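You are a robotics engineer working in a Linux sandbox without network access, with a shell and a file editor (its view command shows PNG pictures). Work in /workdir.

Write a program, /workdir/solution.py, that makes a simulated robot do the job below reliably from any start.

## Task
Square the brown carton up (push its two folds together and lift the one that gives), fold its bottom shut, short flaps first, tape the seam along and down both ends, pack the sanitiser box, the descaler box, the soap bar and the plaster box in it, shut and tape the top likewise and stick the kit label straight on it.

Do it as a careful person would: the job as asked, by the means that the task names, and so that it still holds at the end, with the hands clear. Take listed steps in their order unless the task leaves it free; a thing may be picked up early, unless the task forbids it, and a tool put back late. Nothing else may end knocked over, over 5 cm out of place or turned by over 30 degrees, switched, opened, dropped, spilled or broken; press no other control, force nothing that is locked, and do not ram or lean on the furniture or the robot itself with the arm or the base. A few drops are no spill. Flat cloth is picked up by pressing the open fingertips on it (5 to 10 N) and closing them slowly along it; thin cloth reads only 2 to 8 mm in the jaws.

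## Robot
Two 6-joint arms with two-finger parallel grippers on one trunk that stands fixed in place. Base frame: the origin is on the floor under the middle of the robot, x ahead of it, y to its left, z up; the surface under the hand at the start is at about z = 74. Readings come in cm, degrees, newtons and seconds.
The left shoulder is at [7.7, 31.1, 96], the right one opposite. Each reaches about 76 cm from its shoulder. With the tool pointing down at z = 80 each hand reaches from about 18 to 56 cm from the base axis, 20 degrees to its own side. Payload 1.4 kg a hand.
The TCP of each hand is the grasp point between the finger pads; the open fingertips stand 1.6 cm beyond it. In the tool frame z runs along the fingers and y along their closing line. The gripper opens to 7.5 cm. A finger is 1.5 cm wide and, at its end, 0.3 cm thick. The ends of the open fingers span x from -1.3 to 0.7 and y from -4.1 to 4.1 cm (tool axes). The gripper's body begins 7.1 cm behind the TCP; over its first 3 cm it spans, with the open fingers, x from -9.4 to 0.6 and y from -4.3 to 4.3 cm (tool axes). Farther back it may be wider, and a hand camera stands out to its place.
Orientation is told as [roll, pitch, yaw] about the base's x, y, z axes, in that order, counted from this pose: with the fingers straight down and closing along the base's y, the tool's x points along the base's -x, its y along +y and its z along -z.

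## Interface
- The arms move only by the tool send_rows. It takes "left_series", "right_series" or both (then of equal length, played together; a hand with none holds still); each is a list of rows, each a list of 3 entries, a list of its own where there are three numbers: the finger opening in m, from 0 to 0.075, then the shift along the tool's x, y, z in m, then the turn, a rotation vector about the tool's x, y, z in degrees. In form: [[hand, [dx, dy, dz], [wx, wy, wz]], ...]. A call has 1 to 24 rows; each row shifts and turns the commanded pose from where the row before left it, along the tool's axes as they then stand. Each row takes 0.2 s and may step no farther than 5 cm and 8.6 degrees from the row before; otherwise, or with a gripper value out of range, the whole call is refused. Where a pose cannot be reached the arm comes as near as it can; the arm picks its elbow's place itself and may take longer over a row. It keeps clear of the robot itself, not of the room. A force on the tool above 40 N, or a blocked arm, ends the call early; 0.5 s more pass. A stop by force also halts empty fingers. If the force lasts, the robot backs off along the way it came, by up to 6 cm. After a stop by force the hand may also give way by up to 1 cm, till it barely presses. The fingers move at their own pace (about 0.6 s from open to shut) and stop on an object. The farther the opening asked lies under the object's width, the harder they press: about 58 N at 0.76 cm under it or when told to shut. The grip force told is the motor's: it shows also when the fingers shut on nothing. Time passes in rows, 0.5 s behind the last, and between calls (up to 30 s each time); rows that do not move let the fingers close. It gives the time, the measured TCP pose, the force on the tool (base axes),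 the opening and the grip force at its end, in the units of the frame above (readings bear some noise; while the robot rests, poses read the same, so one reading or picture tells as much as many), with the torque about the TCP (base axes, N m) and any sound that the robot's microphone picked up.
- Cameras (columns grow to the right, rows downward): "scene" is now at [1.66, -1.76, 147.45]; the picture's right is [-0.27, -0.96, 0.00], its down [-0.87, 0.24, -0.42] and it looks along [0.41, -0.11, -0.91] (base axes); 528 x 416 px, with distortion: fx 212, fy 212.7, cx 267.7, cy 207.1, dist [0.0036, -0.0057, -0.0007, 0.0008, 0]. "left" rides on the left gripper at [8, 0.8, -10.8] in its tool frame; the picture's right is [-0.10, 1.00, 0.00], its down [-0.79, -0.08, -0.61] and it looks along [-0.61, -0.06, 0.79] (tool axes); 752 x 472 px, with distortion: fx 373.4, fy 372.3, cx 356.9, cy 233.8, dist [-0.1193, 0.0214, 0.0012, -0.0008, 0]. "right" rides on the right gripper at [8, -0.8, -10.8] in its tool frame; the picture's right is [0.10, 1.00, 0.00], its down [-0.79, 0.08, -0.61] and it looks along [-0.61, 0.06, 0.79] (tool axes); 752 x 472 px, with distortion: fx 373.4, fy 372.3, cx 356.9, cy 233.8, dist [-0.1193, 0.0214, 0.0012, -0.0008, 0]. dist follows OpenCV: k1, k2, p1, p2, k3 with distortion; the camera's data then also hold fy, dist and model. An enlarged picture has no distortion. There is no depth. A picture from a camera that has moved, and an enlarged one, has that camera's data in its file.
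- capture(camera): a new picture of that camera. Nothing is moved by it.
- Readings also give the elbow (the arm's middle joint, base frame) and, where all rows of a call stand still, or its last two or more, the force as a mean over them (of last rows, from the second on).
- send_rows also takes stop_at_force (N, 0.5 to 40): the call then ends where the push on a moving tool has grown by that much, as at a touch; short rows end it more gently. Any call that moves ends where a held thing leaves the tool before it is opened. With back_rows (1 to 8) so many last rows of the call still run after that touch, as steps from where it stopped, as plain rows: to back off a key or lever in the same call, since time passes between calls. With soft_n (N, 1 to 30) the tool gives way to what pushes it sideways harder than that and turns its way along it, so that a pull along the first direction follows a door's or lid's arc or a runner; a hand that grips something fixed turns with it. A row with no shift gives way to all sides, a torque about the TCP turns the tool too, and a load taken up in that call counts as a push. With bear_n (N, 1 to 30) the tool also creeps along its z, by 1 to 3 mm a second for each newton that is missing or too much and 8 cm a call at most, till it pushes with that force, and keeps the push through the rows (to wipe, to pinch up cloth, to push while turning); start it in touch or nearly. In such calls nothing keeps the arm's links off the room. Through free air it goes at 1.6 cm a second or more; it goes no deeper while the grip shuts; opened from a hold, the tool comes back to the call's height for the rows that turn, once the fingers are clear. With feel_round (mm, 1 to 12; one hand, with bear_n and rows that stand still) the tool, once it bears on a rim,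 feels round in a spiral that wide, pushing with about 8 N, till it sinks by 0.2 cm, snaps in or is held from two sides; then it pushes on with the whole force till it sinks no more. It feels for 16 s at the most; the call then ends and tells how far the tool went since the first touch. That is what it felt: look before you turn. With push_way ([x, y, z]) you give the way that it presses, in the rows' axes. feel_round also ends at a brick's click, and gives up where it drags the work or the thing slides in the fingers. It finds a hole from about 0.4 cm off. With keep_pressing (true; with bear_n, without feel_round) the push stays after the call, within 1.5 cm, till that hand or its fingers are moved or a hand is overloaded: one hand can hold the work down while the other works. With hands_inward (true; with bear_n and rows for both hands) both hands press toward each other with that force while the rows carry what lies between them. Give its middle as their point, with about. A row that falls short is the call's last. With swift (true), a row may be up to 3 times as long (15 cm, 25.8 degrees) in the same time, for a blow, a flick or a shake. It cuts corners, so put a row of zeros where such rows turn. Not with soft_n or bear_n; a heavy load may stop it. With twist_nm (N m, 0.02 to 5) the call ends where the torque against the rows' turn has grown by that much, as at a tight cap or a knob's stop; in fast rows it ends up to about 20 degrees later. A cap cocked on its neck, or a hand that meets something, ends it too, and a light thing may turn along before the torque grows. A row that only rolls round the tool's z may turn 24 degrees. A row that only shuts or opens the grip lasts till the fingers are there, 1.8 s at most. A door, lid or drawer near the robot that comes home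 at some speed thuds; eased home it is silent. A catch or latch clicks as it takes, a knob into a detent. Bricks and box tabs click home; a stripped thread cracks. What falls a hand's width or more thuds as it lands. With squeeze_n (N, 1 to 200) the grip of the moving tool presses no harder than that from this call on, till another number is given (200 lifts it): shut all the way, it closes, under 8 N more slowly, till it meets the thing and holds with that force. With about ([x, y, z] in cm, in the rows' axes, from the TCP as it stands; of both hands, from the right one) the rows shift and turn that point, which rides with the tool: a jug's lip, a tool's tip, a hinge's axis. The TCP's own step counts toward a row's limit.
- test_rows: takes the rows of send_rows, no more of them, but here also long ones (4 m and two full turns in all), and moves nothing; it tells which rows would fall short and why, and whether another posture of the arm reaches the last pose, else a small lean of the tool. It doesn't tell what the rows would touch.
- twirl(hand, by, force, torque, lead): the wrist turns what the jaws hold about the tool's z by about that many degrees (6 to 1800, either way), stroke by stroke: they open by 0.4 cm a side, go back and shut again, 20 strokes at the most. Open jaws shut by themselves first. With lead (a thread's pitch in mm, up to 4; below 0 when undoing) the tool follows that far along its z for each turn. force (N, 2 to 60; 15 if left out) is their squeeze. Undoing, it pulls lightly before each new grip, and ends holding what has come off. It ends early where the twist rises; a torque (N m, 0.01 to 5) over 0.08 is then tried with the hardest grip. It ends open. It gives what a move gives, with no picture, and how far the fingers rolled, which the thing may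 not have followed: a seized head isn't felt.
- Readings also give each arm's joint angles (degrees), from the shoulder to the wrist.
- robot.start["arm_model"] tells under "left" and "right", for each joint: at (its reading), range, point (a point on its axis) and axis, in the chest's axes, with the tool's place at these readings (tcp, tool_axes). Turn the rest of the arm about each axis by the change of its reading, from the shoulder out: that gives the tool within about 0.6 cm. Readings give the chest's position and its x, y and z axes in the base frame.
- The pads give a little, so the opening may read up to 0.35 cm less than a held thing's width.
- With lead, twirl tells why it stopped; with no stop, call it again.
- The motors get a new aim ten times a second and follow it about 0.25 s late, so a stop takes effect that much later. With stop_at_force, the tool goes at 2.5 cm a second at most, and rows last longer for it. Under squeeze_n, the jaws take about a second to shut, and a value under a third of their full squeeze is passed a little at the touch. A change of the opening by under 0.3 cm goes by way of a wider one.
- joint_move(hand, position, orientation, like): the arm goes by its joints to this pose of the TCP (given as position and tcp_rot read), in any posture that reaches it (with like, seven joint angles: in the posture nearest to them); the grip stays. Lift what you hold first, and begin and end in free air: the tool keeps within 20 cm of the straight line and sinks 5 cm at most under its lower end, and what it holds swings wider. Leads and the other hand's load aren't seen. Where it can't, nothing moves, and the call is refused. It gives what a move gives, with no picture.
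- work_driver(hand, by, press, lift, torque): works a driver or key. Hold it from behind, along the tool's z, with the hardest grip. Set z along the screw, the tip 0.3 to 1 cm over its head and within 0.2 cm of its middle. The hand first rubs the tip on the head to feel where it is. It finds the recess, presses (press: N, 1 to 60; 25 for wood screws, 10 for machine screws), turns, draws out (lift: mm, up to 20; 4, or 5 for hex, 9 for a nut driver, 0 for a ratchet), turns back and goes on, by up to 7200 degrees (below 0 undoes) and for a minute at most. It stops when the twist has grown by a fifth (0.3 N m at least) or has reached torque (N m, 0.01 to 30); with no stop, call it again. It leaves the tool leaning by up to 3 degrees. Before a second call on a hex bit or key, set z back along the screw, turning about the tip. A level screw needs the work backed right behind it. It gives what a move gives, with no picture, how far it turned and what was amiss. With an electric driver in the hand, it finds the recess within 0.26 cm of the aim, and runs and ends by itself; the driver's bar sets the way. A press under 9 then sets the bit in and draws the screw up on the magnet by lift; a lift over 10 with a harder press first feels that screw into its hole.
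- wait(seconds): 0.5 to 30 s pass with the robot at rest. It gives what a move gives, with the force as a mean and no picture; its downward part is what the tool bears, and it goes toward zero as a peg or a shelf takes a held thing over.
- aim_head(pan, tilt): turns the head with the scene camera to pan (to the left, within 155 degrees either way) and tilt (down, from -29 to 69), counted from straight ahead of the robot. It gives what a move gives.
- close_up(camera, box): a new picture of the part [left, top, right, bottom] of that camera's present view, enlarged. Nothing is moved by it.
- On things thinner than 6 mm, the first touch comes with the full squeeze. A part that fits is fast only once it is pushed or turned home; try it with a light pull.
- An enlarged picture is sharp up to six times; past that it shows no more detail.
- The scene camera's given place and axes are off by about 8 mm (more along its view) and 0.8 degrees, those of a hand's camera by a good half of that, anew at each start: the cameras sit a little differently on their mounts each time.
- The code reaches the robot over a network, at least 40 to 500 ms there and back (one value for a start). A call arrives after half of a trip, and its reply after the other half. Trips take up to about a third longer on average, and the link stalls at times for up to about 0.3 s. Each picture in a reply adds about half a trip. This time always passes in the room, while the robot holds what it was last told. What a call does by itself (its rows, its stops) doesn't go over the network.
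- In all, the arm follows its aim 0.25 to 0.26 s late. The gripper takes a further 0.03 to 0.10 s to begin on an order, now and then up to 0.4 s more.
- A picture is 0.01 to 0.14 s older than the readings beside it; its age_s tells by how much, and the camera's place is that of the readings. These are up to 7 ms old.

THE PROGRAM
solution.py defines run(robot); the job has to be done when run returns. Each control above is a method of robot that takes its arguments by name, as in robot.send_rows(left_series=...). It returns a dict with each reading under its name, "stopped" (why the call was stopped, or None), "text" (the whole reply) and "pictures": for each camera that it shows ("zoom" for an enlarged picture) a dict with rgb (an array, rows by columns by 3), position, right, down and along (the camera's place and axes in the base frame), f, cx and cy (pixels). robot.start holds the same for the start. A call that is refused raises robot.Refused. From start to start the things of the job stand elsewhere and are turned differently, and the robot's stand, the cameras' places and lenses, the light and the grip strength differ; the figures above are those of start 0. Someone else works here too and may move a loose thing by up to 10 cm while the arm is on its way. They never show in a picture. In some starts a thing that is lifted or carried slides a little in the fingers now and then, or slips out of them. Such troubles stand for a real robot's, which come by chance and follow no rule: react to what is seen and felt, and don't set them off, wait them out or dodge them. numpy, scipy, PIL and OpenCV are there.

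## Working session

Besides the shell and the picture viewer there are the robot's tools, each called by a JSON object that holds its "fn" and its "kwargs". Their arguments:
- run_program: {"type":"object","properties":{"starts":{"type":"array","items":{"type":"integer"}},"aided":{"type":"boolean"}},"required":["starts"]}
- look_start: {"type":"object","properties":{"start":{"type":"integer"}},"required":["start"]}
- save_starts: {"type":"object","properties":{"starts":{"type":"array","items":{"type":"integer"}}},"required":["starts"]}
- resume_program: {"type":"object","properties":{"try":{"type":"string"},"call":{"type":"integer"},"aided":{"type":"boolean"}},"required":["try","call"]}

Start 0 reads:
clock: 0.0
left_position: [33.63, 50.71, 95.45]
left_tcp_rot: [0.8, -0.1, 0.6]
left_force: [0.6, 0.2, 0.8]
left_torque: [-0.04, 0.01, 0.01]
left_opening: 7.48
left_gripper_force: 0.1
left_joint angles: [-32.6, 24.0, 0.0, 81.2, 74.3, 90.7, -32.0]
left_elbow: [16.56, 36.96, 120.24]
right_position: [30.28, -13.78, 100.15]
right_tcp_rot: [0.4, 0.3, 0.5]
right_force: [0.1, 0.2, 0.6]
right_torque: [0.0, -0.04, -0.01]
right_opening: 7.46
right_gripper_force: 0.1
right_joint angles: [29.3, 12.8, 0.0, 85.4, 81.8, 89.5, 28.8]
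right_elbow: [12.64, -26.0, 121.57]
chest position: [-0.0, -0.01, 95.99]
chest axes: [[1.0, 0.0004, 0.0], [-0.0004, 1.0, 0.0], [0.0, 0.0, 1.0]]
head pan, tilt: [-15.6, 65.0]
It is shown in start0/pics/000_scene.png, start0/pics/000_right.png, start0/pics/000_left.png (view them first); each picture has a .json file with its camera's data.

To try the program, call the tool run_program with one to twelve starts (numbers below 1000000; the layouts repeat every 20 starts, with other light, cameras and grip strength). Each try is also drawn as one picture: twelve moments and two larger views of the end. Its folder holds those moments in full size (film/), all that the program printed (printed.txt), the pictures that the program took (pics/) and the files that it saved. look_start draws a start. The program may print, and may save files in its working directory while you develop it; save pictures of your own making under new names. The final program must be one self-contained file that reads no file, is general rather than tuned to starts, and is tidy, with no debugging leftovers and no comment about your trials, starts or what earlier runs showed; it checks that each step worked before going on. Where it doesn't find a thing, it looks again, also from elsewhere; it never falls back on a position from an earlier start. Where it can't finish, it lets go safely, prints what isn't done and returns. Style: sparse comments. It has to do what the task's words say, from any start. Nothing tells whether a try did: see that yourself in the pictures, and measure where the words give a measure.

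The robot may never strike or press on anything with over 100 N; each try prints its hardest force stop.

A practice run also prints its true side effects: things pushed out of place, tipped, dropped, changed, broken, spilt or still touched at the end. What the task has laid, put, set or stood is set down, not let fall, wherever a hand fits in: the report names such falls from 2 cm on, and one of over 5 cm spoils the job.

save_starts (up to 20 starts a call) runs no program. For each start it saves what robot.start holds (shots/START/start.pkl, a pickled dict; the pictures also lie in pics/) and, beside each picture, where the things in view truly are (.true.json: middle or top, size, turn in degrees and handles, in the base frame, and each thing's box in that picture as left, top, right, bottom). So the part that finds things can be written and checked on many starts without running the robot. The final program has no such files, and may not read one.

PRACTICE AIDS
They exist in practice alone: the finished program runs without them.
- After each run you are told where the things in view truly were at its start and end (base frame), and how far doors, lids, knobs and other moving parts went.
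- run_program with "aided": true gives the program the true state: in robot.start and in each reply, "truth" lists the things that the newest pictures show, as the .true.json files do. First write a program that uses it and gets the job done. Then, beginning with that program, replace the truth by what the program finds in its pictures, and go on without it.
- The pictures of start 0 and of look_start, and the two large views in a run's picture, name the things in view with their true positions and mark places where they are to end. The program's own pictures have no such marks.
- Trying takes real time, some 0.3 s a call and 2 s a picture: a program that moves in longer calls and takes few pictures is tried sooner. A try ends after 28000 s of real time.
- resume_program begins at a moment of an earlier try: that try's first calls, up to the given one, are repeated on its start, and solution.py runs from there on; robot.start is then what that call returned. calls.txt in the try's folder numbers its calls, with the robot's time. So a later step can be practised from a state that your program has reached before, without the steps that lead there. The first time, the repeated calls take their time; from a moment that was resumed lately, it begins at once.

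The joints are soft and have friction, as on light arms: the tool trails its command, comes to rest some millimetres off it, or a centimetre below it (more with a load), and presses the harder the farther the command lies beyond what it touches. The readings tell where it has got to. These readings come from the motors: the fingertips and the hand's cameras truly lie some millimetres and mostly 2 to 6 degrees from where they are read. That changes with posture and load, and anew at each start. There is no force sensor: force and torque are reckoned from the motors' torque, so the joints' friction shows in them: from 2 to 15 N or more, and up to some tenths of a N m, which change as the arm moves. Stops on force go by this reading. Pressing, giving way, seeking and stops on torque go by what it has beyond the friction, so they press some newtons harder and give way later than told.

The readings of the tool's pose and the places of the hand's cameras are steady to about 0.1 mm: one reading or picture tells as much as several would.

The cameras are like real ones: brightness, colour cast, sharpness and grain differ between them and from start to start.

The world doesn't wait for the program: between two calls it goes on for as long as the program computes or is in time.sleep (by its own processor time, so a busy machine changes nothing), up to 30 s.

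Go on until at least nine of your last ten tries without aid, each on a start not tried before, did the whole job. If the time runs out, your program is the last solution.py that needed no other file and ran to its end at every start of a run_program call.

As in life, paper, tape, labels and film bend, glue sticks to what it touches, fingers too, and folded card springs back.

```bash
cd /workdir; ls -laR . | head -50; nproc; free -g; python3 -c "import cv2, scipy, numpy; print(cv2.__version__, scipy.__version__, numpy.__version__)"; for f in start0/pics/*.json; do echo $f; cat $f; echo; done
```

```text
.:
total 16
drwxr-xr-x  4 agent agent 4096 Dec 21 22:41 .
drwxr-xr-x 22 root  root  4096 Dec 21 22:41 ..
drwxr-xr-x  2 agent agent 4096 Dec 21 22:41 pics
drwxr-xr-x  3 agent agent 4096 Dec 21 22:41 start0

./pics:
total 8
drwxr-xr-x 2 agent agent 4096 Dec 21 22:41 .
drwxr-xr-x 4 agent agent 4096 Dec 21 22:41 ..

./start0:
total 12
drwxr-xr-x 3 agent agent 4096 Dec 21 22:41 .
drwxr-xr-x 4 agent agent 4096 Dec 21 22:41 ..
drwxr-xr-x 2 agent agent 4096 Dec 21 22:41 pics

./start0/pics:
total 1140
drwxr-xr-x 2 agent agent   4096 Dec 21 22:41 .
drwxr-xr-x 3 agent agent   4096 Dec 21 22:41 ..
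-rw-r--r-- 1 agent agent    276 Jan  1  1970 000_left.json
-rw-r--r-- 1 agent agent 393313 Jan  1  1970 000_left.png
-rw-r--r-- 1 agent agent    274 Jan  1  1970 000_right.json
-rw-r--r-- 1 agent agent 449335 Jan  1  1970 000_right.png
-rw-r--r-- 1 agent agent    274 Jan  1  1970 000_scene.json
-rw-r--r-- 1 agent agent 297937 Jan  1  1970 000_scene.png
2
               total        used        free      shared  buff/cache   available
Mem:               3           0           3           0           0           3
Swap:              0           0           0
4.12.0 1.16.1 2.3.5
start0/pics/000_left.json
{"position": [25.75, 51.28, 106.19], "right": [0.0875, 0.9961, 0.0132], "down": [0.7868, -0.0772, 0.6123], "along": [0.6109, -0.0431, -0.7905], "f": 373.4, "cx": 356.9, "cy": 233.8, "fy": 372.3, "dist": [-0.1193, 0.0214, 0.0012, -0.0008, 0], "model": "radial", "age_s": 0.049}
start0/pics/000_right.json
{"position": [22.27, -14.71, 111.0], "right": [-0.1046, 0.9945, 0.0062], "down": [0.7891, 0.0792, 0.6092], "along": [0.6054, 0.0685, -0.793], "f": 373.4, "cx": 356.9, "cy": 233.8, "fy": 372.3, "dist": [-0.1193, 0.0214, 0.0012, -0.0008, 0], "model": "radial", "age_s": 0.026}
start0/pics/000_scene.json
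{"position": [1.66, -1.76, 147.45], "right": [-0.2692, -0.9631, 0.0], "down": [-0.8731, 0.244, -0.4221], "along": [0.4065, -0.1136, -0.9066], "f": 212.0, "cx": 267.7, "cy": 207.1, "fy": 212.7, "dist": [0.0036, -0.0057, -0.0007, 0.0008, 0], "model": "radial", "age_s": 0.022}
```

View /workdir/start0/pics/000_scene.png

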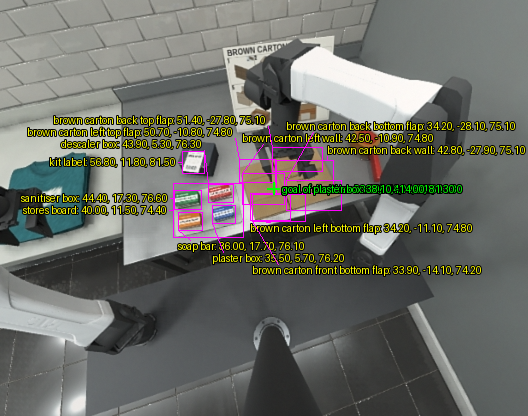

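View /workdir/start0/pics/000_right.png

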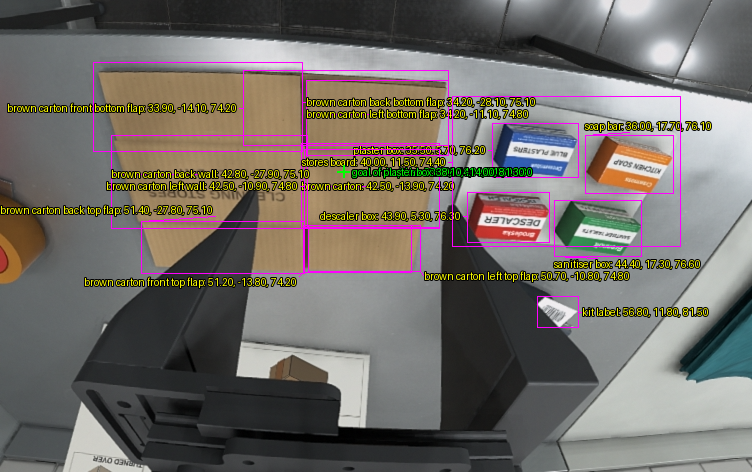

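View /workdir/start0/pics/000_left.png

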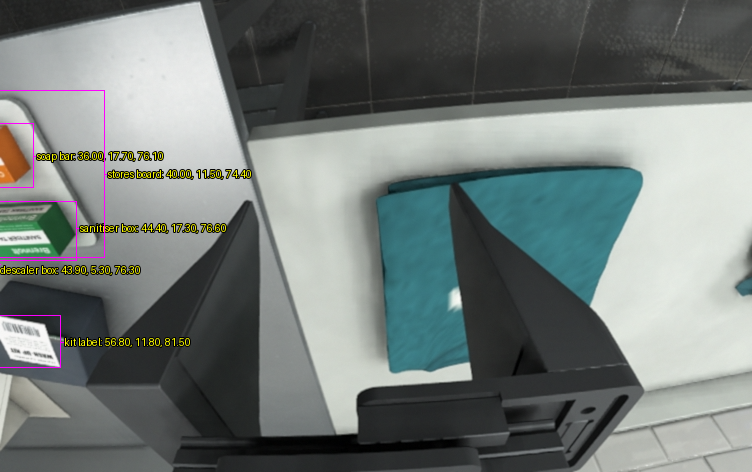

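{"fn": "save_starts", "kwargs": {"starts": [0,1,2,3,4,5,6,7,8,9,10,11,12,13,14,15,16,17,18,19]}}

```text
shots/0: start.pkl, pics/000_scene.true.json, pics/000_right.true.json, pics/000_left.true.json
shots/1: start.pkl, pics/000_scene.true.json, pics/000_right.true.json, pics/000_left.true.json
shots/2: start.pkl, pics/000_scene.true.json, pics/000_right.true.json, pics/000_left.true.json
shots/3: start.pkl, pics/000_scene.true.json, pics/000_right.true.json, pics/000_left.true.json
shots/4: start.pkl, pics/000_scene.true.json, pics/000_right.true.json, pics/000_left.true.json
shots/5: start.pkl, pics/000_scene.true.json, pics/000_right.true.json, pics/000_left.true.json
shots/6: start.pkl, pics/000_scene.true.json, pics/000_right.true.json, pics/000_left.true.json
shots/7: start.pkl, pics/000_scene.true.json, pics/000_right.true.json, pics/000_left.true.json
shots/8: start.pkl, pics/000_scene.true.json, pics/000_right.true.json, pics/000_left.true.json
shots/9: start.pkl, pics/000_scene.true.json, pics/000_right.true.json, pics/000_left.true.json
shots/10: start.pkl, pics/000_scene.true.json, pics/000_right.true.json, pics/000_left.true.json
shots/11: start.pkl, pics/000_scene.true.json, pics/000_right.true.json, pics/000_left.true.json
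shots/12: start.pkl, pics/000_scene.true.json, pics/000_right.true.json, pics/000_left.true.json
shots/13: start.pkl, pics/000_scene.true.json, pics/000_right.true.json, pics/000_left.true.json
shots/14: start.pkl, pics/000_scene.true.json, pics/000_right.true.json, pics/000_left.true.json
shots/15: start.pkl, pics/000_scene.true.json, pics/000_right.true.json, pics/000_left.true.json
shots/16: start.pkl, pics/000_scene.true.json, pics/000_right.true.json, pics/000_left.true.json
shots/17: start.pkl, pics/000_scene.true.json, pics/000_right.true.json, pics/000_left.true.json
shots/18: start.pkl, pics/000_scene.true.json, pics/000_right.true.json, pics/000_left.true.json
shots/19: start.pkl, pics/000_scene.true.json, pics/000_right.true.json, pics/000_left.true.json
```

{"fn": "look_start", "kwargs": {"start": 1}}

```text
clock: 0.0
left_position: [26.96, -1.75, 95.64]
left_tcp_rot: [-0.6, 0.4, -0.8]
left_force: [-0.9, -0.1, -0.5]
left_torque: [-0.01, 0.0, -0.02]
left_opening: 7.5
left_gripper_force: 0.0
left_joint angles: [51.2, 30.5, 0.0, 71.2, 78.1, 89.3, 50.3]
left_elbow: [15.56, 17.9, 118.84]
right_position: [27.99, -38.34, 95.46]
right_tcp_rot: [-0.4, 0.1, -0.2]
right_force: [0.8, 0.2, 0.6]
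right_torque: [0.01, -0.01, -0.03]
right_opening: 7.51
right_gripper_force: 0.1
right_joint angles: [-17.3, 1.3, 0.0, 109.1, 69.6, 90.4, -17.1]
right_elbow: [8.43, -30.86, 122.57]
chest position: [0.0, 0.0, 96.0]
chest axes: [[1.0, 0.0, 0.0], [0.0, 1.0, 0.0], [0.0, 0.0, 1.0]]
head pan, tilt: [-17.7, 63.7]
pictures: runs/002_start1/pics/000_scene.png, runs/002_start1/pics/000_right.png, runs/002_start1/pics/000_left.png
```

```bash
cd /workdir; cat shots/0/pics/000_scene.true.json; echo; cat shots/0/pics/000_right.true.json | head -c 3000; python3 -c "
import pickle
d=pickle.load(open('shots/0/start.pkl','rb'))
for k,v in d.items():
    if k!='pictures': print(k, v)
print({k:(v.keys()) for k,v in d['pictures'].items()})
"; ls shots/0 shots/0/pics
```

```text
{"time_s": 0.0, "things": [{"name": "brown carton", "centre": [42.5, -13.9, 74.2], "size": [20.0, 10.1, 0.4], "yaw": -89.0, "tilt": 0, "foot_top_z": [74.0, 74.3]}, {"name": "sanitiser box", "centre": [44.4, 17.3, 76.6], "size": [8.2, 4.6, 3.6], "yaw": -95.0, "tilt": 0, "foot_top_z": [74.8, 78.4], "box": [174, 190, 201, 209]}, {"name": "brown carton inside", "top": [38.1, -14.0, 81.3], "size": [18.8, 12.8], "yaw": -89.0}, {"name": "descaler box", "centre": [43.9, 5.3, 76.3], "size": [7.8, 4.4, 3.0], "yaw": -90.0, "tilt": 0, "foot_top_z": [74.8, 77.8], "box": [208, 184, 233, 202]}, {"name": "soap bar", "centre": [36.0, 17.7, 76.1], "size": [7.5, 4.6, 2.6], "yaw": -95.0, "tilt": 0, "foot_top_z": [74.8, 77.4], "box": [178, 212, 202, 230]}, {"name": "plaster box", "centre": [35.5, 5.7, 76.2], "size": [7.0, 4.2, 2.8], "yaw": -90.0, "tilt": 0, "foot_top_z": [74.8, 77.6], "box": [212, 205, 235, 223]}, {"name": "kit label", "centre": [56.8, 11.8, 81.5], "size": [6.0, 9.0, 0.0], "yaw": -113.0, "tilt": 0, "foot_top_z": [81.4,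 81.6], "box": [182, 151, 204, 173]}, {"name": "brown carton left bottom flap", "centre": [34.2, -11.1, 74.8], "handles": [[31.5, -13.4, 74.9]], "moves": "turns", "axis": [0.02, -1.0, 0.03], "pivot": [37.8, -11.0, 74.8], "now": 0.0, "shut_open": [90.0, 0.0], "box": [250, 193, 290, 220]}, {"name": "brown carton front bottom flap", "centre": [33.9, -14.1, 74.2], "handles": [[31.1, -10.9, 74.2]], "moves": "turns", "axis": [-0.02, 1.0, 0.0], "pivot": [37.5, -14.0, 74.2], "now": 0.0, "shut_open": [90.0, 0.0], "box": [252, 194, 305, 221]}, {"name": "brown carton left wall", "centre": [42.5, -10.9, 74.8], "moves": "turns", "axis": [-1.0, -0.02, 0.0], "pivot": [42.6, -17.9, 74.9], "now": 2.0, "shut_open": [90.0, 0.0], "box": [242, 173, 284, 204]}, {"name": "brown carton back bottom flap", "centre": [34.2, -28.1, 75.1], "handles": [[31.5, -31.4, 75.1]], "moves": "turns", "axis": [0.02, -1.0, 0.0], "pivot": [37.7, -28.0, 75.1], "now": 0.0, "shut_open": [90.0, 0.0], "box": [286, 180, 341, 210]}, {"name": "brown carton back wall", "centre": [42.8, -27.9, 75.1], "moves": "turns", "axis": [-1.0, -0.02, 0.0], "pivot": [43.0, -37.9, 74.9], "now": 178.0, "shut_open": [90.0, 0.0], "box": [276, 160, 333, 193]}, {"name": "brown carton left top flap", "centre": [50.7, -10.8, 74.8], "handles": [[53.4, -10.7, 74.8]], "moves": "turns", "axis": [-0.02, 1.0, -0.03], "pivot": [47.1, -10.8, 74.8], "now": 0.0, "shut_open": [90.0, 0.0], "box": [239, 159, 275, 182]}, {"name": "brown carton front top flap", "centre": [51.2, -13.8, 74.2], "handles": [[53.9, -13.7, 74.2]], "moves": "turns", "axis": [0.02, -1.0, 0.0], "pivot": [47.6, -13.8, 74.2], "now": 0.0, "shut_open": [90.0, 0.0]}, {"name": "brown carton back top flap", "centre": [51.4, -27.8, 75.1], "handles": [[54.1, -27.7, 75.1]], "moves": "turns",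 "axis": [-0.02, 1.0, 0.0], "pivot": [47.9, -27.8, 75.1], "now": 0.0, "shut_open": [90.0, 0.0], "box": [272, 147, 322, 171]}, {"name": "stores board", "centre": [40.0, 11.5, 74.4], "size": [24.0, 17.0, 0.8], "yaw": -93.0, "tilt": 0, "foot_top_z": [74.0, 74.8], "box": [173, 183, 243, 237]}]}
{"time_s": 0.0, "things": [{"name": "brown carton", "centre": [42.5, -13.9, 74.2], "size": [20.0, 10.1, 0.4], "yaw": -89.0, "tilt": 0, "foot_top_z": [74.0, 74.3], "box": [301, 143, 439, 228]}, {"name": "sanitiser box", "centre": [44.4, 17.3, 76.6], "size": [8.2, 4.6, 3.6], "yaw": -95.0, "tilt": 0, "foot_top_z": [74.8, 78.4], "box": [554, 200, 641, 256]}, {"name": "brown carton inside", "top": [38.1, -14.0, 81.3], "size": [18.8, 12.8], "yaw": -89.0}, {"name": "descaler box", "centre": [43.9, 5.3, 76.3], "size": [7.8, 4.4, 3.0], "yaw": -90.0, "tilt": 0, "foot_top_z": [74.8, 77.8], "box": [467, 192, 549, 242]}, {"name": "soap bar", "centre": [36.0, 17.7, 76.1], "size": [7.5, 4.6, 2.6], "yaw": -95.0, "tilt": 0, "foot_top_z": [74.8, 77.4], "box": [585, 135, 673, 193]}, {"name": "plaster box", "centre": [35.5, 5.7, 76.2], "size": [7.0, 4.2, 2.8], "yaw": -90.0, "tilt": 0, "foot_top_z": [74.8, 77.6], "box": [492, 123, 578, 177]}, {"name": "kit label", "centre": [56.8, 11.8, 81.5], "size": [6.0, 9.0, 0.0], "yaw": -113.0, "tilt": 0, "foot_top_z": [81.4, 81.6], "box": [537, 296, 578, 327]}, {"name": "brown carton left bottom flap", "centre": [34.2, -11.1, 74.8], "handles": [[31.5, -13.4, 74.9]], "moves": "turns", "axis": [0.02, -1.0, 0.03], "pivot": [37.8, -11.0, 74.8], "now": 0.0, "shut_open": [90.0, 0.0], "box": [306, 80, 448, 155]}, {"name": "brown carton front bottom flap", "centre": [33.9, -14.1, 74.2], "handles": [[31.1, -10.9, 74.2]], "moves": "turns", "axis": [-0.02, 1.0, 0.0], "pivot":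 [37.5, -14.0, 74.2], "now": 0.0, "shut_open": [90.0, 0.0], "box": [243, 70, 448, 145]}, {"name": "brown carton left wall", "centre": [42.5, -10.9, 74.8], "moves": "turns", "axis": [-1.0, -0.02, 0.0], "pivot": [42.6, -17.9, 74.9], "now": 2.0, "shut_open": [90.0, 0.0], "box": [304, 149, 439, 227]}, {"name": "brown carton back bottom flap", "centre": [34.2, -28.1, 75.1], "handles": [[31.5, -31.4, 75.1]], "moves": "turns", "axis": [0.02, -1.0, 0.0], "pivot": [37.7, -28.0, 75.1], "now": 0.0, "shut_open": [90.0, 0.0], "box": [93, 62, 302, 151]}, {"name": "brown carton back wall", "centre": [42.8, -27.9, 75.1], "moves": "turns", "axis": [-1.0, -0.02, 0.0], "pivot": [43.0, -37.9, 74.9], "now": 178.0, "shut_open": [90.0, 0.0], "box": [111, 135, 307, 228]}, {"name": "brown carton left top flap", "centre": [50.7, -10.8, 74.8], "handles": [[53.4, -10.7, 74.8]], "moves": "turns", "axis": [-0.02, 1.0, -0.03], "pivot": [47.1, -10.8, 74.8], "now": 0.0, "shut_open": [90.0, 0.0], "box": [308, 225, 420, 271]}, {"name": "brown carton front top flap", "centre": [51.2, -13.8, 74.2], "handles": [[53.9, -13.7, 74.2]], "moves": "turns", "axis": [0.02, -1.0, 0.0], "pivot": [47.6, -13.8, 74.2], "now": 0.0, "shut_open": [90.0, 0.0], "box": [303, 225, 411, 272]}, {"name": "brown carton back top flap", "centre": [51.4, -27.8, 75.1], "handles": [[54.1, -27.7, 75.1]], "moves": "turns", "axis": [-0.02, 1.0, 0.0], "pivot": [47.9, -27.8, 75.1], "now": 0.0, "shut_open": [90.0, 0.0], "box": [141, 221, 3stopped None
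text clock: 0.0
left_position: [33.63, 50.71, 95.45]
left_tcp_rot: [0.8, -0.1, 0.6]
left_force: [0.6, 0.2, 0.8]
left_torque: [-0.04, 0.01, 0.01]
left_opening: 7.48
left_gripper_force: 0.1
left_joint angles: [-32.6, 24.0, 0.0, 81.2, 74.3, 90.7, -32.0]
left_elbow: [16.56, 36.96, 120.24]
right_position: [30.28, -13.78, 100.15]
right_tcp_rot: [0.4, 0.3, 0.5]
right_force: [0.1, 0.2, 0.6]
right_torque: [0.0, -0.04, -0.01]
right_opening: 7.46
right_gripper_force: 0.1
right_joint angles: [29.3, 12.8, 0.0, 85.4, 81.8, 89.5, 28.8]
right_elbow: [12.64, -26.0, 121.57]
chest position: [-0.0, -0.01, 95.99]
chest axes: [[1.0, 0.0004, 0.0], [-0.0004, 1.0, 0.0], [0.0, 0.0, 1.0]]
head pan, tilt: [-15.6, 65.0]
clock 0.0
left_position [33.63, 50.71, 95.45]
left_tcp_rot [0.8, -0.1, 0.6]
left_force [0.6, 0.2, 0.8]
left_torque [-0.04, 0.01, 0.01]
left_opening 7.48
left_gripper_force 0.1
left_joint angles [-32.6, 24.0, 0.0, 81.2, 74.3, 90.7, -32.0]
left_elbow [16.56, 36.96, 120.24]
right_position [30.28, -13.78, 100.15]
right_tcp_rot [0.4, 0.3, 0.5]
right_force [0.1, 0.2, 0.6]
right_torque [0.0, -0.04, -0.01]
right_opening 7.46
right_gripper_force 0.1
right_joint angles [29.3, 12.8, 0.0, 85.4, 81.8, 89.5, 28.8]
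right_elbow [12.64, -26.0, 121.57]
chest position [-0.0, -0.01, 95.99]
chest axes [[1.0, 0.0004, 0.0], [-0.0004, 1.0, 0.0], [0.0, 0.0, 1.0]]
head pan, tilt [-15.6, 65.0]
arm_model {'left': {'at': [-32.64, 24.02, 0.0, 81.16, 74.32, 90.65, -32.03], 'range': [[-148.0, 173.0], [-88.0, 118.0], [0.0, 0.0], [2.0, 175.0], [-88.0, 88.0], [2.0, 178.0], [-118.0, 118.0]], 'point': [[6.0, 30.0, -4.09], [7.69, 31.08, 0.0], [7.69, 31.08, 0.0], [16.74, 36.87, 24.11], [37.97, 50.48, 23.49], [41.35, 52.64, 16.12], [38.03, 50.56, 12.56]], 'axis': [[0.0, 0.0, -1.0], [-0.5394, 0.8421, 0.0], [0.0, 0.0, 0.0], [-0.5394, 0.8421, 0.0], [-0.5394, 0.8421, 0.0], [0.842, 0.5394, 0.0086], [-0.0011, -0.0143, 0.9999]], 'slides': [False, False, False, False, False, False, False], 'tcp': [33.64, 50.7, -0.55], 'tool_axes': [[-0.9999, -0.0106, -0.0013], [-0.0107, 0.9998, 0.0143], [0.0011, 0.0143, -0.9999]]}, 'right': {'at': [29.28, 12.81, 0.0, 85.42, 81.81, 89.52, 28.84], 'range': [[-148.0, 173.0], [-88.0, 118.0], [0.0, 0.0], [2.0, 175.0], [-88.0, 88.0], [2.0, 178.0], [-118.0, 118.0]], 'point': [[6.0, -30.0, -4.09], [7.74, -29.02, 0.0], [7.74, -29.02, 0.0], [12.85, -26.16, 25.74], [34.75, -13.88, 28.17], [38.19, -11.95, 20.77], [34.73, -13.86, 17.24]], 'axis': [[0.0, 0.0, 1.0], [-0.4891, 0.8722, 0.0], [0.0, 0.0, 0.0], [-0.4891, 0.8722, 0.0], [-0.4891, 0.8722, 0.0], [-0.8722, -0.4891, 0.0007], [-0.0047, 0.0069, -1.0]], 'slides': [False, False, False, False, False, False, False], 'tcp': [30.27, -13.8, 4.16], 'tool_axes': [[-1.0, -0.0077, 0.0046], [-0.0076, 0.9999, 0.007], [-0.0047, 0.0069, -1.0]]}}
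{'scene': dict_keys(['position', 'right', 'down', 'along', 'f', 'cx', 'cy', 'fy', 'dist', 'model', 'age_s', 'rgb']), 'right': dict_keys(['position', 'right', 'down', 'along', 'f', 'cx', 'cy', 'fy', 'dist', 'model', 'age_s', 'rgb']), 'left': dict_keys(['position', 'right', 'down', 'along', 'f', 'cx', 'cy', 'fy', 'dist', 'model', 'age_s', 'rgb'])}
shots/0:
pics
start.pkl

shots/0/pics:
000_left.json
000_left.png
000_left.true.json
000_right.json
000_right.png
000_right.true.json
000_scene.json
000_scene.png
000_scene.true.json
```

View /workdir/runs/002_start1/pics/000_scene.png

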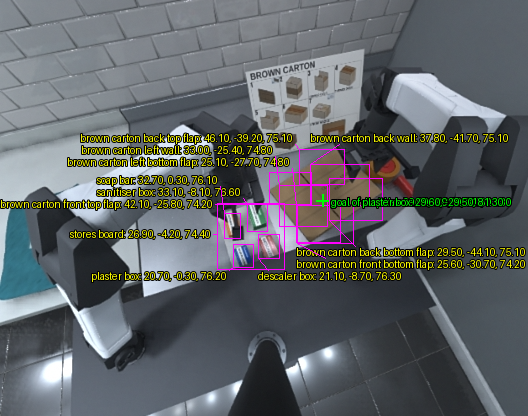

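```bash
cd /workdir; mkdir -p tools view; cat > tools/mont.py <<'E'
import pickle, numpy as np, cv2, json
ims=[]
for s in range(20):
    d=pickle.load(open(f'shots/{s}/start.pkl','rb'))
    im=d['pictures']['scene']['rgb'][:,:,::-1].copy()
    cv2.putText(im,str(s),(5,25),0,1,(0,255,255),2)
    ims.append(im)
    T={}
    for c in ('scene','left','right'):
        for t in json.load(open(f'shots/{s}/pics/000_{c}.true.json'))['things']: T[t['name']]=t
    print(s, 'L',d['left_position'],'R',d['right_position'], d['chest position'])
    for n,t in T.items():
        if 'flap' in n or 'wall' in n: continue
        print('    ',n,t.get('centre',t.get('top')),t.get('size'),t.get('yaw'))
for k in range(0,20,6):
    g=ims[k:k+6]
    while len(g)<6: g.append(np.zeros_like(ims[0]))
    cv2.imwrite(f'view/m{k//6}.png',np.vstack([np.hstack(g[:3]),np.hstack(g[3:])]))
E
python3 tools/mont.py
```

```text
0 L [33.63, 50.71, 95.45] R [30.28, -13.78, 100.15] [-0.0, -0.01, 95.99]
     brown carton [42.5, -13.9, 74.2] [20.0, 10.1, 0.4] -89.0
     sanitiser box [44.4, 17.3, 76.6] [8.2, 4.6, 3.6] -95.0
     brown carton inside [38.1, -14.0, 81.3] [18.8, 12.8] -89.0
     descaler box [43.9, 5.3, 76.3] [7.8, 4.4, 3.0] -90.0
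     soap bar [36.0, 17.7, 76.1] [7.5, 4.6, 2.6] -95.0
     plaster box [35.5, 5.7, 76.2] [7.0, 4.2, 2.8] -90.0
     kit label [56.8, 11.8, 81.5] [6.0, 9.0, 0.0] -113.0
     stores board [40.0, 11.5, 74.4] [24.0, 17.0, 0.8] -93.0
1 L [26.96, -1.75, 95.64] R [27.99, -38.34, 95.46] [0.0, 0.0, 96.0]
     brown carton [33.8, -28.3, 74.2] [20.0, 10.1, 0.4] -73.0
     sanitiser box [33.1, -8.1, 76.6] [8.2, 4.6, 3.6] -180.0
     brown carton inside [29.6, -29.5, 81.3] [18.8, 12.8] -73.0
     descaler box [21.1, -8.7, 76.3] [7.8, 4.4, 3.0] -175.0
     soap bar [32.7, 0.3, 76.1] [7.5, 4.6, 2.6] -180.0
     plaster box [20.7, -0.3, 76.2] [7.0, 4.2, 2.8] -175.0
     kit label [43.7, -1.6, 81.5] [6.0, 9.0, 0.0] -97.0
     stores board [26.9, -4.2, 74.4] [24.0, 17.0, 0.8] -177.0
     label feeder [47.5, -2.1, 77.7] [12.0, 11.8, 7.5] -97.0
2 L [27.75, 18.7, 102.31] R [32.28, -7.85, 95.5] [0.0, -0.0, 96.0]
     brown carton [46.9, -7.4, 74.2] [20.0, 10.1, 0.4] -81.0
     sanitiser box [36.3, 16.4, 76.6] [8.2, 4.6, 3.6] 75.0
     brown carton inside [42.5, -8.2, 81.3] [18.8, 12.8] -81.0
     descaler box [38.9, 28.1, 76.3] [7.8, 4.4, 3.0] 80.0
     soap bar [44.5, 14.5, 76.1] [7.5, 4.6, 2.6] 75.0
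     plaster box [47.1, 26.3, 76.2] [7.0, 4.2, 2.8] 80.0
     kit label [57.5, 16.2, 81.5] [6.0, 9.0, 0.0] -77.0
     stores board [41.7, 21.3, 74.4] [24.0, 17.0, 0.8] 77.0
3 L [33.59, 50.76, 95.54] R [29.96, -14.32, 99.89] [-0.0, -0.01, 96.01]
     brown carton [54.0, -16.2, 74.2] [20.0, 10.1, 0.4] -108.0
     sanitiser box [43.9, 6.3, 76.6] [8.2, 4.6, 3.6] 93.0
     brown carton inside [49.8, -14.8, 81.3] [18.8, 12.8] -108.0
     descaler box [42.7, 18.3, 76.3] [7.8, 4.4, 3.0] 98.0
     soap bar [52.3, 7.2, 76.1] [7.5, 4.6, 2.6] 93.0
     plaster box [51.1, 19.1, 76.2] [7.0, 4.2, 2.8] 98.0
     kit label [63.2, 10.0, 81.5] [6.0, 9.0, 0.0] -90.0
     stores board [47.5, 12.7, 74.4] [24.0, 17.0, 0.8] 96.0
4 L [27.95, 43.92, 98.12] R [34.49, -18.99, 95.45] [-0.01, 0.01, 96.02]
     brown carton [51.8, -18.5, 74.2] [20.0, 10.1, 0.4] -78.0
     sanitiser box [48.2, 16.5, 76.6] [8.2, 4.6, 3.6] -89.0
     brown carton inside [47.4, -19.4, 81.3] [18.8, 12.8] -78.0
     descaler box [49.0, 4.5, 76.3] [7.8, 4.4, 3.0] -84.0
     soap bar [39.9, 15.9, 76.1] [7.5, 4.6, 2.6] -89.0
     plaster box [40.6, 4.0, 76.2] [7.0, 4.2, 2.8] -84.0
     kit label [60.7, 14.7, 81.5] [6.0, 9.0, 0.0] -104.0
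     stores board [44.4, 10.2, 74.4] [24.0, 17.0, 0.8] -86.0
5 L [27.61, 43.63, 95.5] R [32.25, -22.66, 95.46] [-0.0, -0.0, 95.99]
     brown carton [31.7, -20.2, 74.2] [20.0, 10.1, 0.4] -91.0
     sanitiser box [35.6, 24.3, 76.6] [8.2, 4.6, 3.6] -90.0
     brown carton inside [27.3, -20.1, 81.3] [18.8, 12.8] -91.0
     descaler box [36.1, 12.3, 76.3] [7.8, 4.4, 3.0] -85.0
     soap bar [27.2, 23.9, 76.1] [7.5, 4.6, 2.6] -90.0
     plaster box [27.7, 11.9, 76.2] [7.0, 4.2, 2.8] -85.0
     kit label [50.1, 8.5, 81.5] [6.0, 9.0, 0.0] -104.0
     stores board [31.7, 18.1, 74.4] [24.0, 17.0, 0.8] -87.0
6 L [36.76, 19.98, 95.47] R [30.66, -12.65, 95.53] [0.01, -0.02, 96.0]
     brown carton [40.2, -8.7, 74.2] [20.0, 10.1, 0.4] -70.0
     sanitiser box [37.6, 23.8, 76.6] [8.2, 4.6, 3.6] -93.0
     brown carton inside [36.0, -10.3, 81.3] [18.8, 12.8] -70.0
     descaler box [37.5, 11.8, 76.3] [7.8, 4.4, 3.0] -88.0
     soap bar [29.2, 23.8, 76.1] [7.5, 4.6, 2.6] -93.0
     plaster box [29.1, 11.8, 76.2] [7.0, 4.2, 2.8] -88.0
     kit label [54.9, 15.2, 81.5] [6.0, 9.0, 0.0] -120.0
     stores board [33.3, 17.8, 74.4] [24.0, 17.0, 0.8] -91.0
     label feeder [58.2, 13.3, 77.7] [12.0, 11.8, 7.5] -120.0
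7 L [29.72, 40.66, 95.34] R [29.6, -25.96, 100.06] [-0.0, -0.02, 96.0]
     sanitiser box [35.2, 12.0, 76.6] [8.2, 4.6, 3.6] -92.0
     brown carton inside [35.4, -21.4, 81.3] [18.8, 12.8] -108.0
     descaler box [35.2, 0.0, 76.3] [7.8, 4.4, 3.0] -88.0
     soap bar [26.8, 12.0, 76.1] [7.5, 4.6, 2.6] -92.0
     plaster box [26.8, 0.0, 76.2] [7.0, 4.2, 2.8] -88.0
     kit label [48.2, 5.0, 81.5] [6.0, 9.0, 0.0] -90.0
     folded teal t-shirt [54.1, 63.1, 74.9] [28.6, 37.2, 2.0] -91.0
8 L [31.88, 23.38, 95.37] R [31.82, -9.7, 95.46] [-0.01, -0.01, 96.0]
     brown carton [42.1, -5.4, 74.2] [20.0, 10.1, 0.4] -86.0
     sanitiser box [29.5, 15.9, 76.6] [8.2, 4.6, 3.6] 74.0
     brown carton inside [37.6, -5.7, 81.3] [18.8, 12.8] -86.0
     descaler box [32.4, 27.5, 76.3] [7.8, 4.4, 3.0] 78.0
     soap bar [37.7, 13.9, 76.1] [7.5, 4.6, 2.6] 74.0
     plaster box [40.6, 25.5, 76.2] [7.0, 4.2, 2.8] 78.0
     kit label [51.8, 15.1, 81.5] [6.0, 9.0, 0.0] -97.0
     stores board [35.0, 20.7, 74.4] [24.0, 17.0, 0.8] 76.0
9 L [28.08, 43.54, 100.86] R [35.5, -16.88, 95.53] [0.01, 0.0, 96.0]
     brown carton [53.8, -18.7, 74.2] [20.0, 10.1, 0.4] -66.0
     sanitiser box [49.6, 14.8, 76.6] [8.2, 4.6, 3.6] -93.0
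     brown carton inside [49.7, -20.5, 81.3] [18.8, 12.8] -66.0
     descaler box [49.5, 2.8, 76.3] [7.8, 4.4, 3.0] -88.0
     soap bar [41.2, 14.8, 76.1] [7.5, 4.6, 2.6] -93.0
     plaster box [41.1, 2.8, 76.2] [7.0, 4.2, 2.8] -88.0
     kit label [61.4, 13.7, 81.5] [6.0, 9.0, 0.0] -101.0
     stores board [45.3, 8.8, 74.4] [24.0, 17.0, 0.8] -90.0
10 L [35.69, 17.11, 95.5] R [26.24, -6.25, 100.38] [-0.0, -0.0, 96.01]
     brown carton [40.0, -10.5, 74.2] [20.0, 10.1, 0.4] -67.0
     sanitiser box [41.8, 32.2, 76.6] [8.2, 4.6, 3.6] -92.0
     brown carton inside [35.9, -12.2, 81.3] [18.8, 12.8] -67.0
     descaler box [41.9, 20.2, 76.3] [7.8, 4.4, 3.0] -87.0
     soap bar [33.4, 32.2, 76.1] [7.5, 4.6, 2.6] -92.0
     plaster box [33.5, 20.2, 76.2] [7.0, 4.2, 2.8] -87.0
     kit label [53.1, 12.1, 81.5] [6.0, 9.0, 0.0] -69.0
     stores board [37.7, 26.2, 74.4] [24.0, 17.0, 0.8] -89.0
     label feeder [56.6, 13.4, 77.7] [12.0, 11.8, 7.5] -69.0
11 L [31.01, 24.22, 100.26] R [27.0, -2.91, 95.49] [0.0, 0.01, 95.99]
     brown carton [37.9, -6.0, 74.2] [20.0, 10.1, 0.4] -119.0
     sanitiser box [28.7, 29.1, 76.6] [8.2, 4.6, 3.6] 93.0
     brown carton inside [34.0, -3.8, 81.3] [18.8, 12.8] -119.0
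     descaler box [27.7, 41.1, 76.3] [7.8, 4.4, 3.0] 97.0
     soap bar [37.1, 29.8, 76.1] [7.5, 4.6, 2.6] 93.0
     plaster box [36.1, 41.8, 76.2] [7.0, 4.2, 2.8] 97.0
     kit label [49.7, 19.1, 81.5] [6.0, 9.0, 0.0] -107.0
     stores board [32.4, 35.4, 74.4] [24.0, 17.0, 0.8] 95.0
12 L [31.97, 8.66, 95.62] R [33.99, -19.9, 95.48] [-0.01, 0.0, 96.01]
     brown carton [48.1, -23.1, 74.2] [20.0, 10.1, 0.4] -109.0
     sanitiser box [49.6, 8.3, 76.6] [8.2, 4.6, 3.6] -92.0
     brown carton inside [43.9, -21.6, 81.3] [18.8, 12.8] -109.0
     descaler box [49.6, -3.7, 76.3] [7.8, 4.4, 3.0] -88.0
     soap bar [41.2, 8.3, 76.1] [7.5, 4.6, 2.6] -92.0
     plaster box [41.2, -3.7, 76.2] [7.0, 4.2, 2.8] -88.0
     kit label [58.9, 4.6, 81.5] [6.0, 9.0, 0.0] -85.0
     stores board [45.4, 2.3, 74.4] [24.0, 17.0, 0.8] -90.0
13 L [31.53, 10.38, 95.58] R [28.6, -17.07, 102.01] [0.0, -0.01, 96.01]
     brown carton [43.5, -18.3, 74.2] [20.0, 10.1, 0.4] -96.0
     sanitiser box [34.5, 0.6, 76.6] [8.2, 4.6, 3.6] 92.0
     brown carton inside [39.1, -17.8, 81.3] [18.8, 12.8] -96.0
     descaler box [33.6, 12.6, 76.3] [7.8, 4.4, 3.0] 97.0
     soap bar [42.9, 1.2, 76.1] [7.5, 4.6, 2.6] 92.0
     plaster box [42.0, 13.2, 76.2] [7.0, 4.2, 2.8] 97.0
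     kit label [57.6, 8.3, 81.5] [6.0, 9.0, 0.0] -109.0
     stores board [38.3, 6.9, 74.4] [24.0, 17.0, 0.8] 94.0
     label feeder [61.2, 7.0, 77.7] [12.0, 11.8, 7.5] -109.0
14 L [31.88, 9.13, 95.62] R [25.55, -8.93, 101.01] [0.0, -0.01, 95.99]
     brown carton [32.9, -14.1, 74.2] [20.0, 10.1, 0.4] -75.0
     sanitiser box [34.7, 23.1, 76.6] [8.2, 4.6, 3.6] -106.0
     brown carton inside [28.6, -15.3, 81.3] [18.8, 12.8] -75.0
     descaler box [32.0, 11.4, 76.3] [7.8, 4.4, 3.0] -101.0
     soap bar [26.6, 25.0, 76.1] [7.5, 4.6, 2.6] -106.0
     plaster box [23.8, 13.3, 76.2] [7.0, 4.2, 2.8] -101.0
     kit label [49.9, 9.4, 81.5] [6.0, 9.0, 0.0] -56.0
     stores board [29.3, 18.2, 74.4] [24.0, 17.0, 0.8] -103.0
     label feeder [53.1, 11.5, 77.7] [12.0, 11.8, 7.5] -56.0
15 L [34.02, 19.95, 95.47] R [25.87, -7.86, 98.59] [-0.01, 0.01, 96.0]
     brown carton [36.4, -11.2, 74.2] [20.0, 10.1, 0.4] 14.0
     sanitiser box [38.1, 30.1, 76.6] [8.2, 4.6, 3.6] -95.0
     brown carton inside [37.5, -15.5, 81.3] [18.8, 12.8] 14.0
     descaler box [37.6, 18.1, 76.3] [7.8, 4.4, 3.0] -90.0
     soap bar [29.7, 30.4, 76.1] [7.5, 4.6, 2.6] -95.0
     plaster box [29.2, 18.5, 76.2] [7.0, 4.2, 2.8] -90.0
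     kit label [56.6, 21.0, 81.5] [6.0, 9.0, 0.0] -119.0
     stores board [33.6, 24.3, 74.4] [24.0, 17.0, 0.8] -92.0
     label feeder [59.9, 19.1, 77.7] [12.0, 11.8, 7.5] -119.0
16 L [28.72, 42.95, 101.38] R [31.93, -23.02, 98.09] [-0.01, 0.01, 96.01]
     brown carton [36.1, -17.6, 74.2] [20.0, 10.1, 0.4] -95.0
     sanitiser box [29.9, 3.3, 76.6] [8.2, 4.6, 3.6] 106.0
     brown carton inside [31.7, -17.2, 81.3] [18.8, 12.8] -95.0
     descaler box [26.1, 14.7, 76.3] [7.8, 4.4, 3.0] 111.0
     soap bar [37.9, 5.9, 76.1] [7.5, 4.6, 2.6] 106.0
     plaster box [34.1, 17.3, 76.2] [7.0, 4.2, 2.8] 111.0
     kit label [48.3, 1.5, 81.5] [6.0, 9.0, 0.0] -95.0
     label feeder [52.1, 1.1, 77.7] [12.0, 11.8, 7.5] -95.0
17 L [28.0, 43.69, 95.28] R [34.64, -18.7, 95.52] [-0.01, -0.0, 95.99]
     brown carton [34.5, -16.4, 74.2] [20.0, 10.1, 0.4] -71.0
     sanitiser box [33.0, 17.6, 76.6] [8.2, 4.6, 3.6] -1.0
     brown carton inside [30.3, -17.9, 81.3] [18.8, 12.8] -71.0
     descaler box [45.0, 18.0, 76.3] [7.8, 4.4, 3.0] 4.0
     soap bar [33.3, 9.2, 76.1] [7.5, 4.6, 2.6] -1.0
     plaster box [45.3, 9.6, 76.2] [7.0, 4.2, 2.8] 4.0
     kit label [56.4, -0.6, 81.5] [6.0, 9.0, 0.0] -98.0
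     label feeder [60.1, -1.1, 77.7] [12.0, 11.8, 7.5] -98.0
18 L [35.04, 18.2, 95.5] R [25.39, -9.17, 101.44] [0.0, 0.0, 96.01]
     brown carton [42.7, -13.6, 74.2] [20.0, 10.1, 0.4] -125.0
     sanitiser box [30.2, 18.0, 76.6] [8.2, 4.6, 3.6] 115.0
     brown carton inside [39.1, -11.1, 81.3] [18.8, 12.8] -125.0
     descaler box [24.7, 28.6, 76.3] [7.8, 4.4, 3.0] 120.0
     soap bar [37.7, 21.8, 76.1] [7.5, 4.6, 2.6] 115.0
     plaster box [32.1, 32.5, 76.2] [7.0, 4.2, 2.8] 120.0
     kit label [48.4, 12.0, 81.5] [6.0, 9.0, 0.0] -86.0
     stores board [31.2, 25.2, 74.4] [24.0, 17.0, 0.8] 118.0
     label feeder [52.2, 12.3, 77.7] [12.0, 11.8, 7.5] -86.0
19 L [25.91, 46.49, 100.5] R [30.65, -13.2, 101.04] [-0.01, -0.01, 96.0]
     brown carton [31.4, -13.4, 74.2] [20.0, 10.1, 0.4] 8.0
     sanitiser box [36.9, 28.2, 76.6] [8.2, 4.6, 3.6] -108.0
     brown carton inside [32.0, -17.8, 81.3] [18.8, 12.8] 8.0
     descaler box [33.7, 16.6, 76.3] [7.8, 4.4, 3.0] -103.0
     soap bar [28.9, 30.4, 76.1] [7.5, 4.6, 2.6] -108.0
     plaster box [25.6, 18.9, 76.2] [7.0, 4.2, 2.8] -103.0
     kit label [47.7, 10.9, 81.5] [6.0, 9.0, 0.0] -99.0
```

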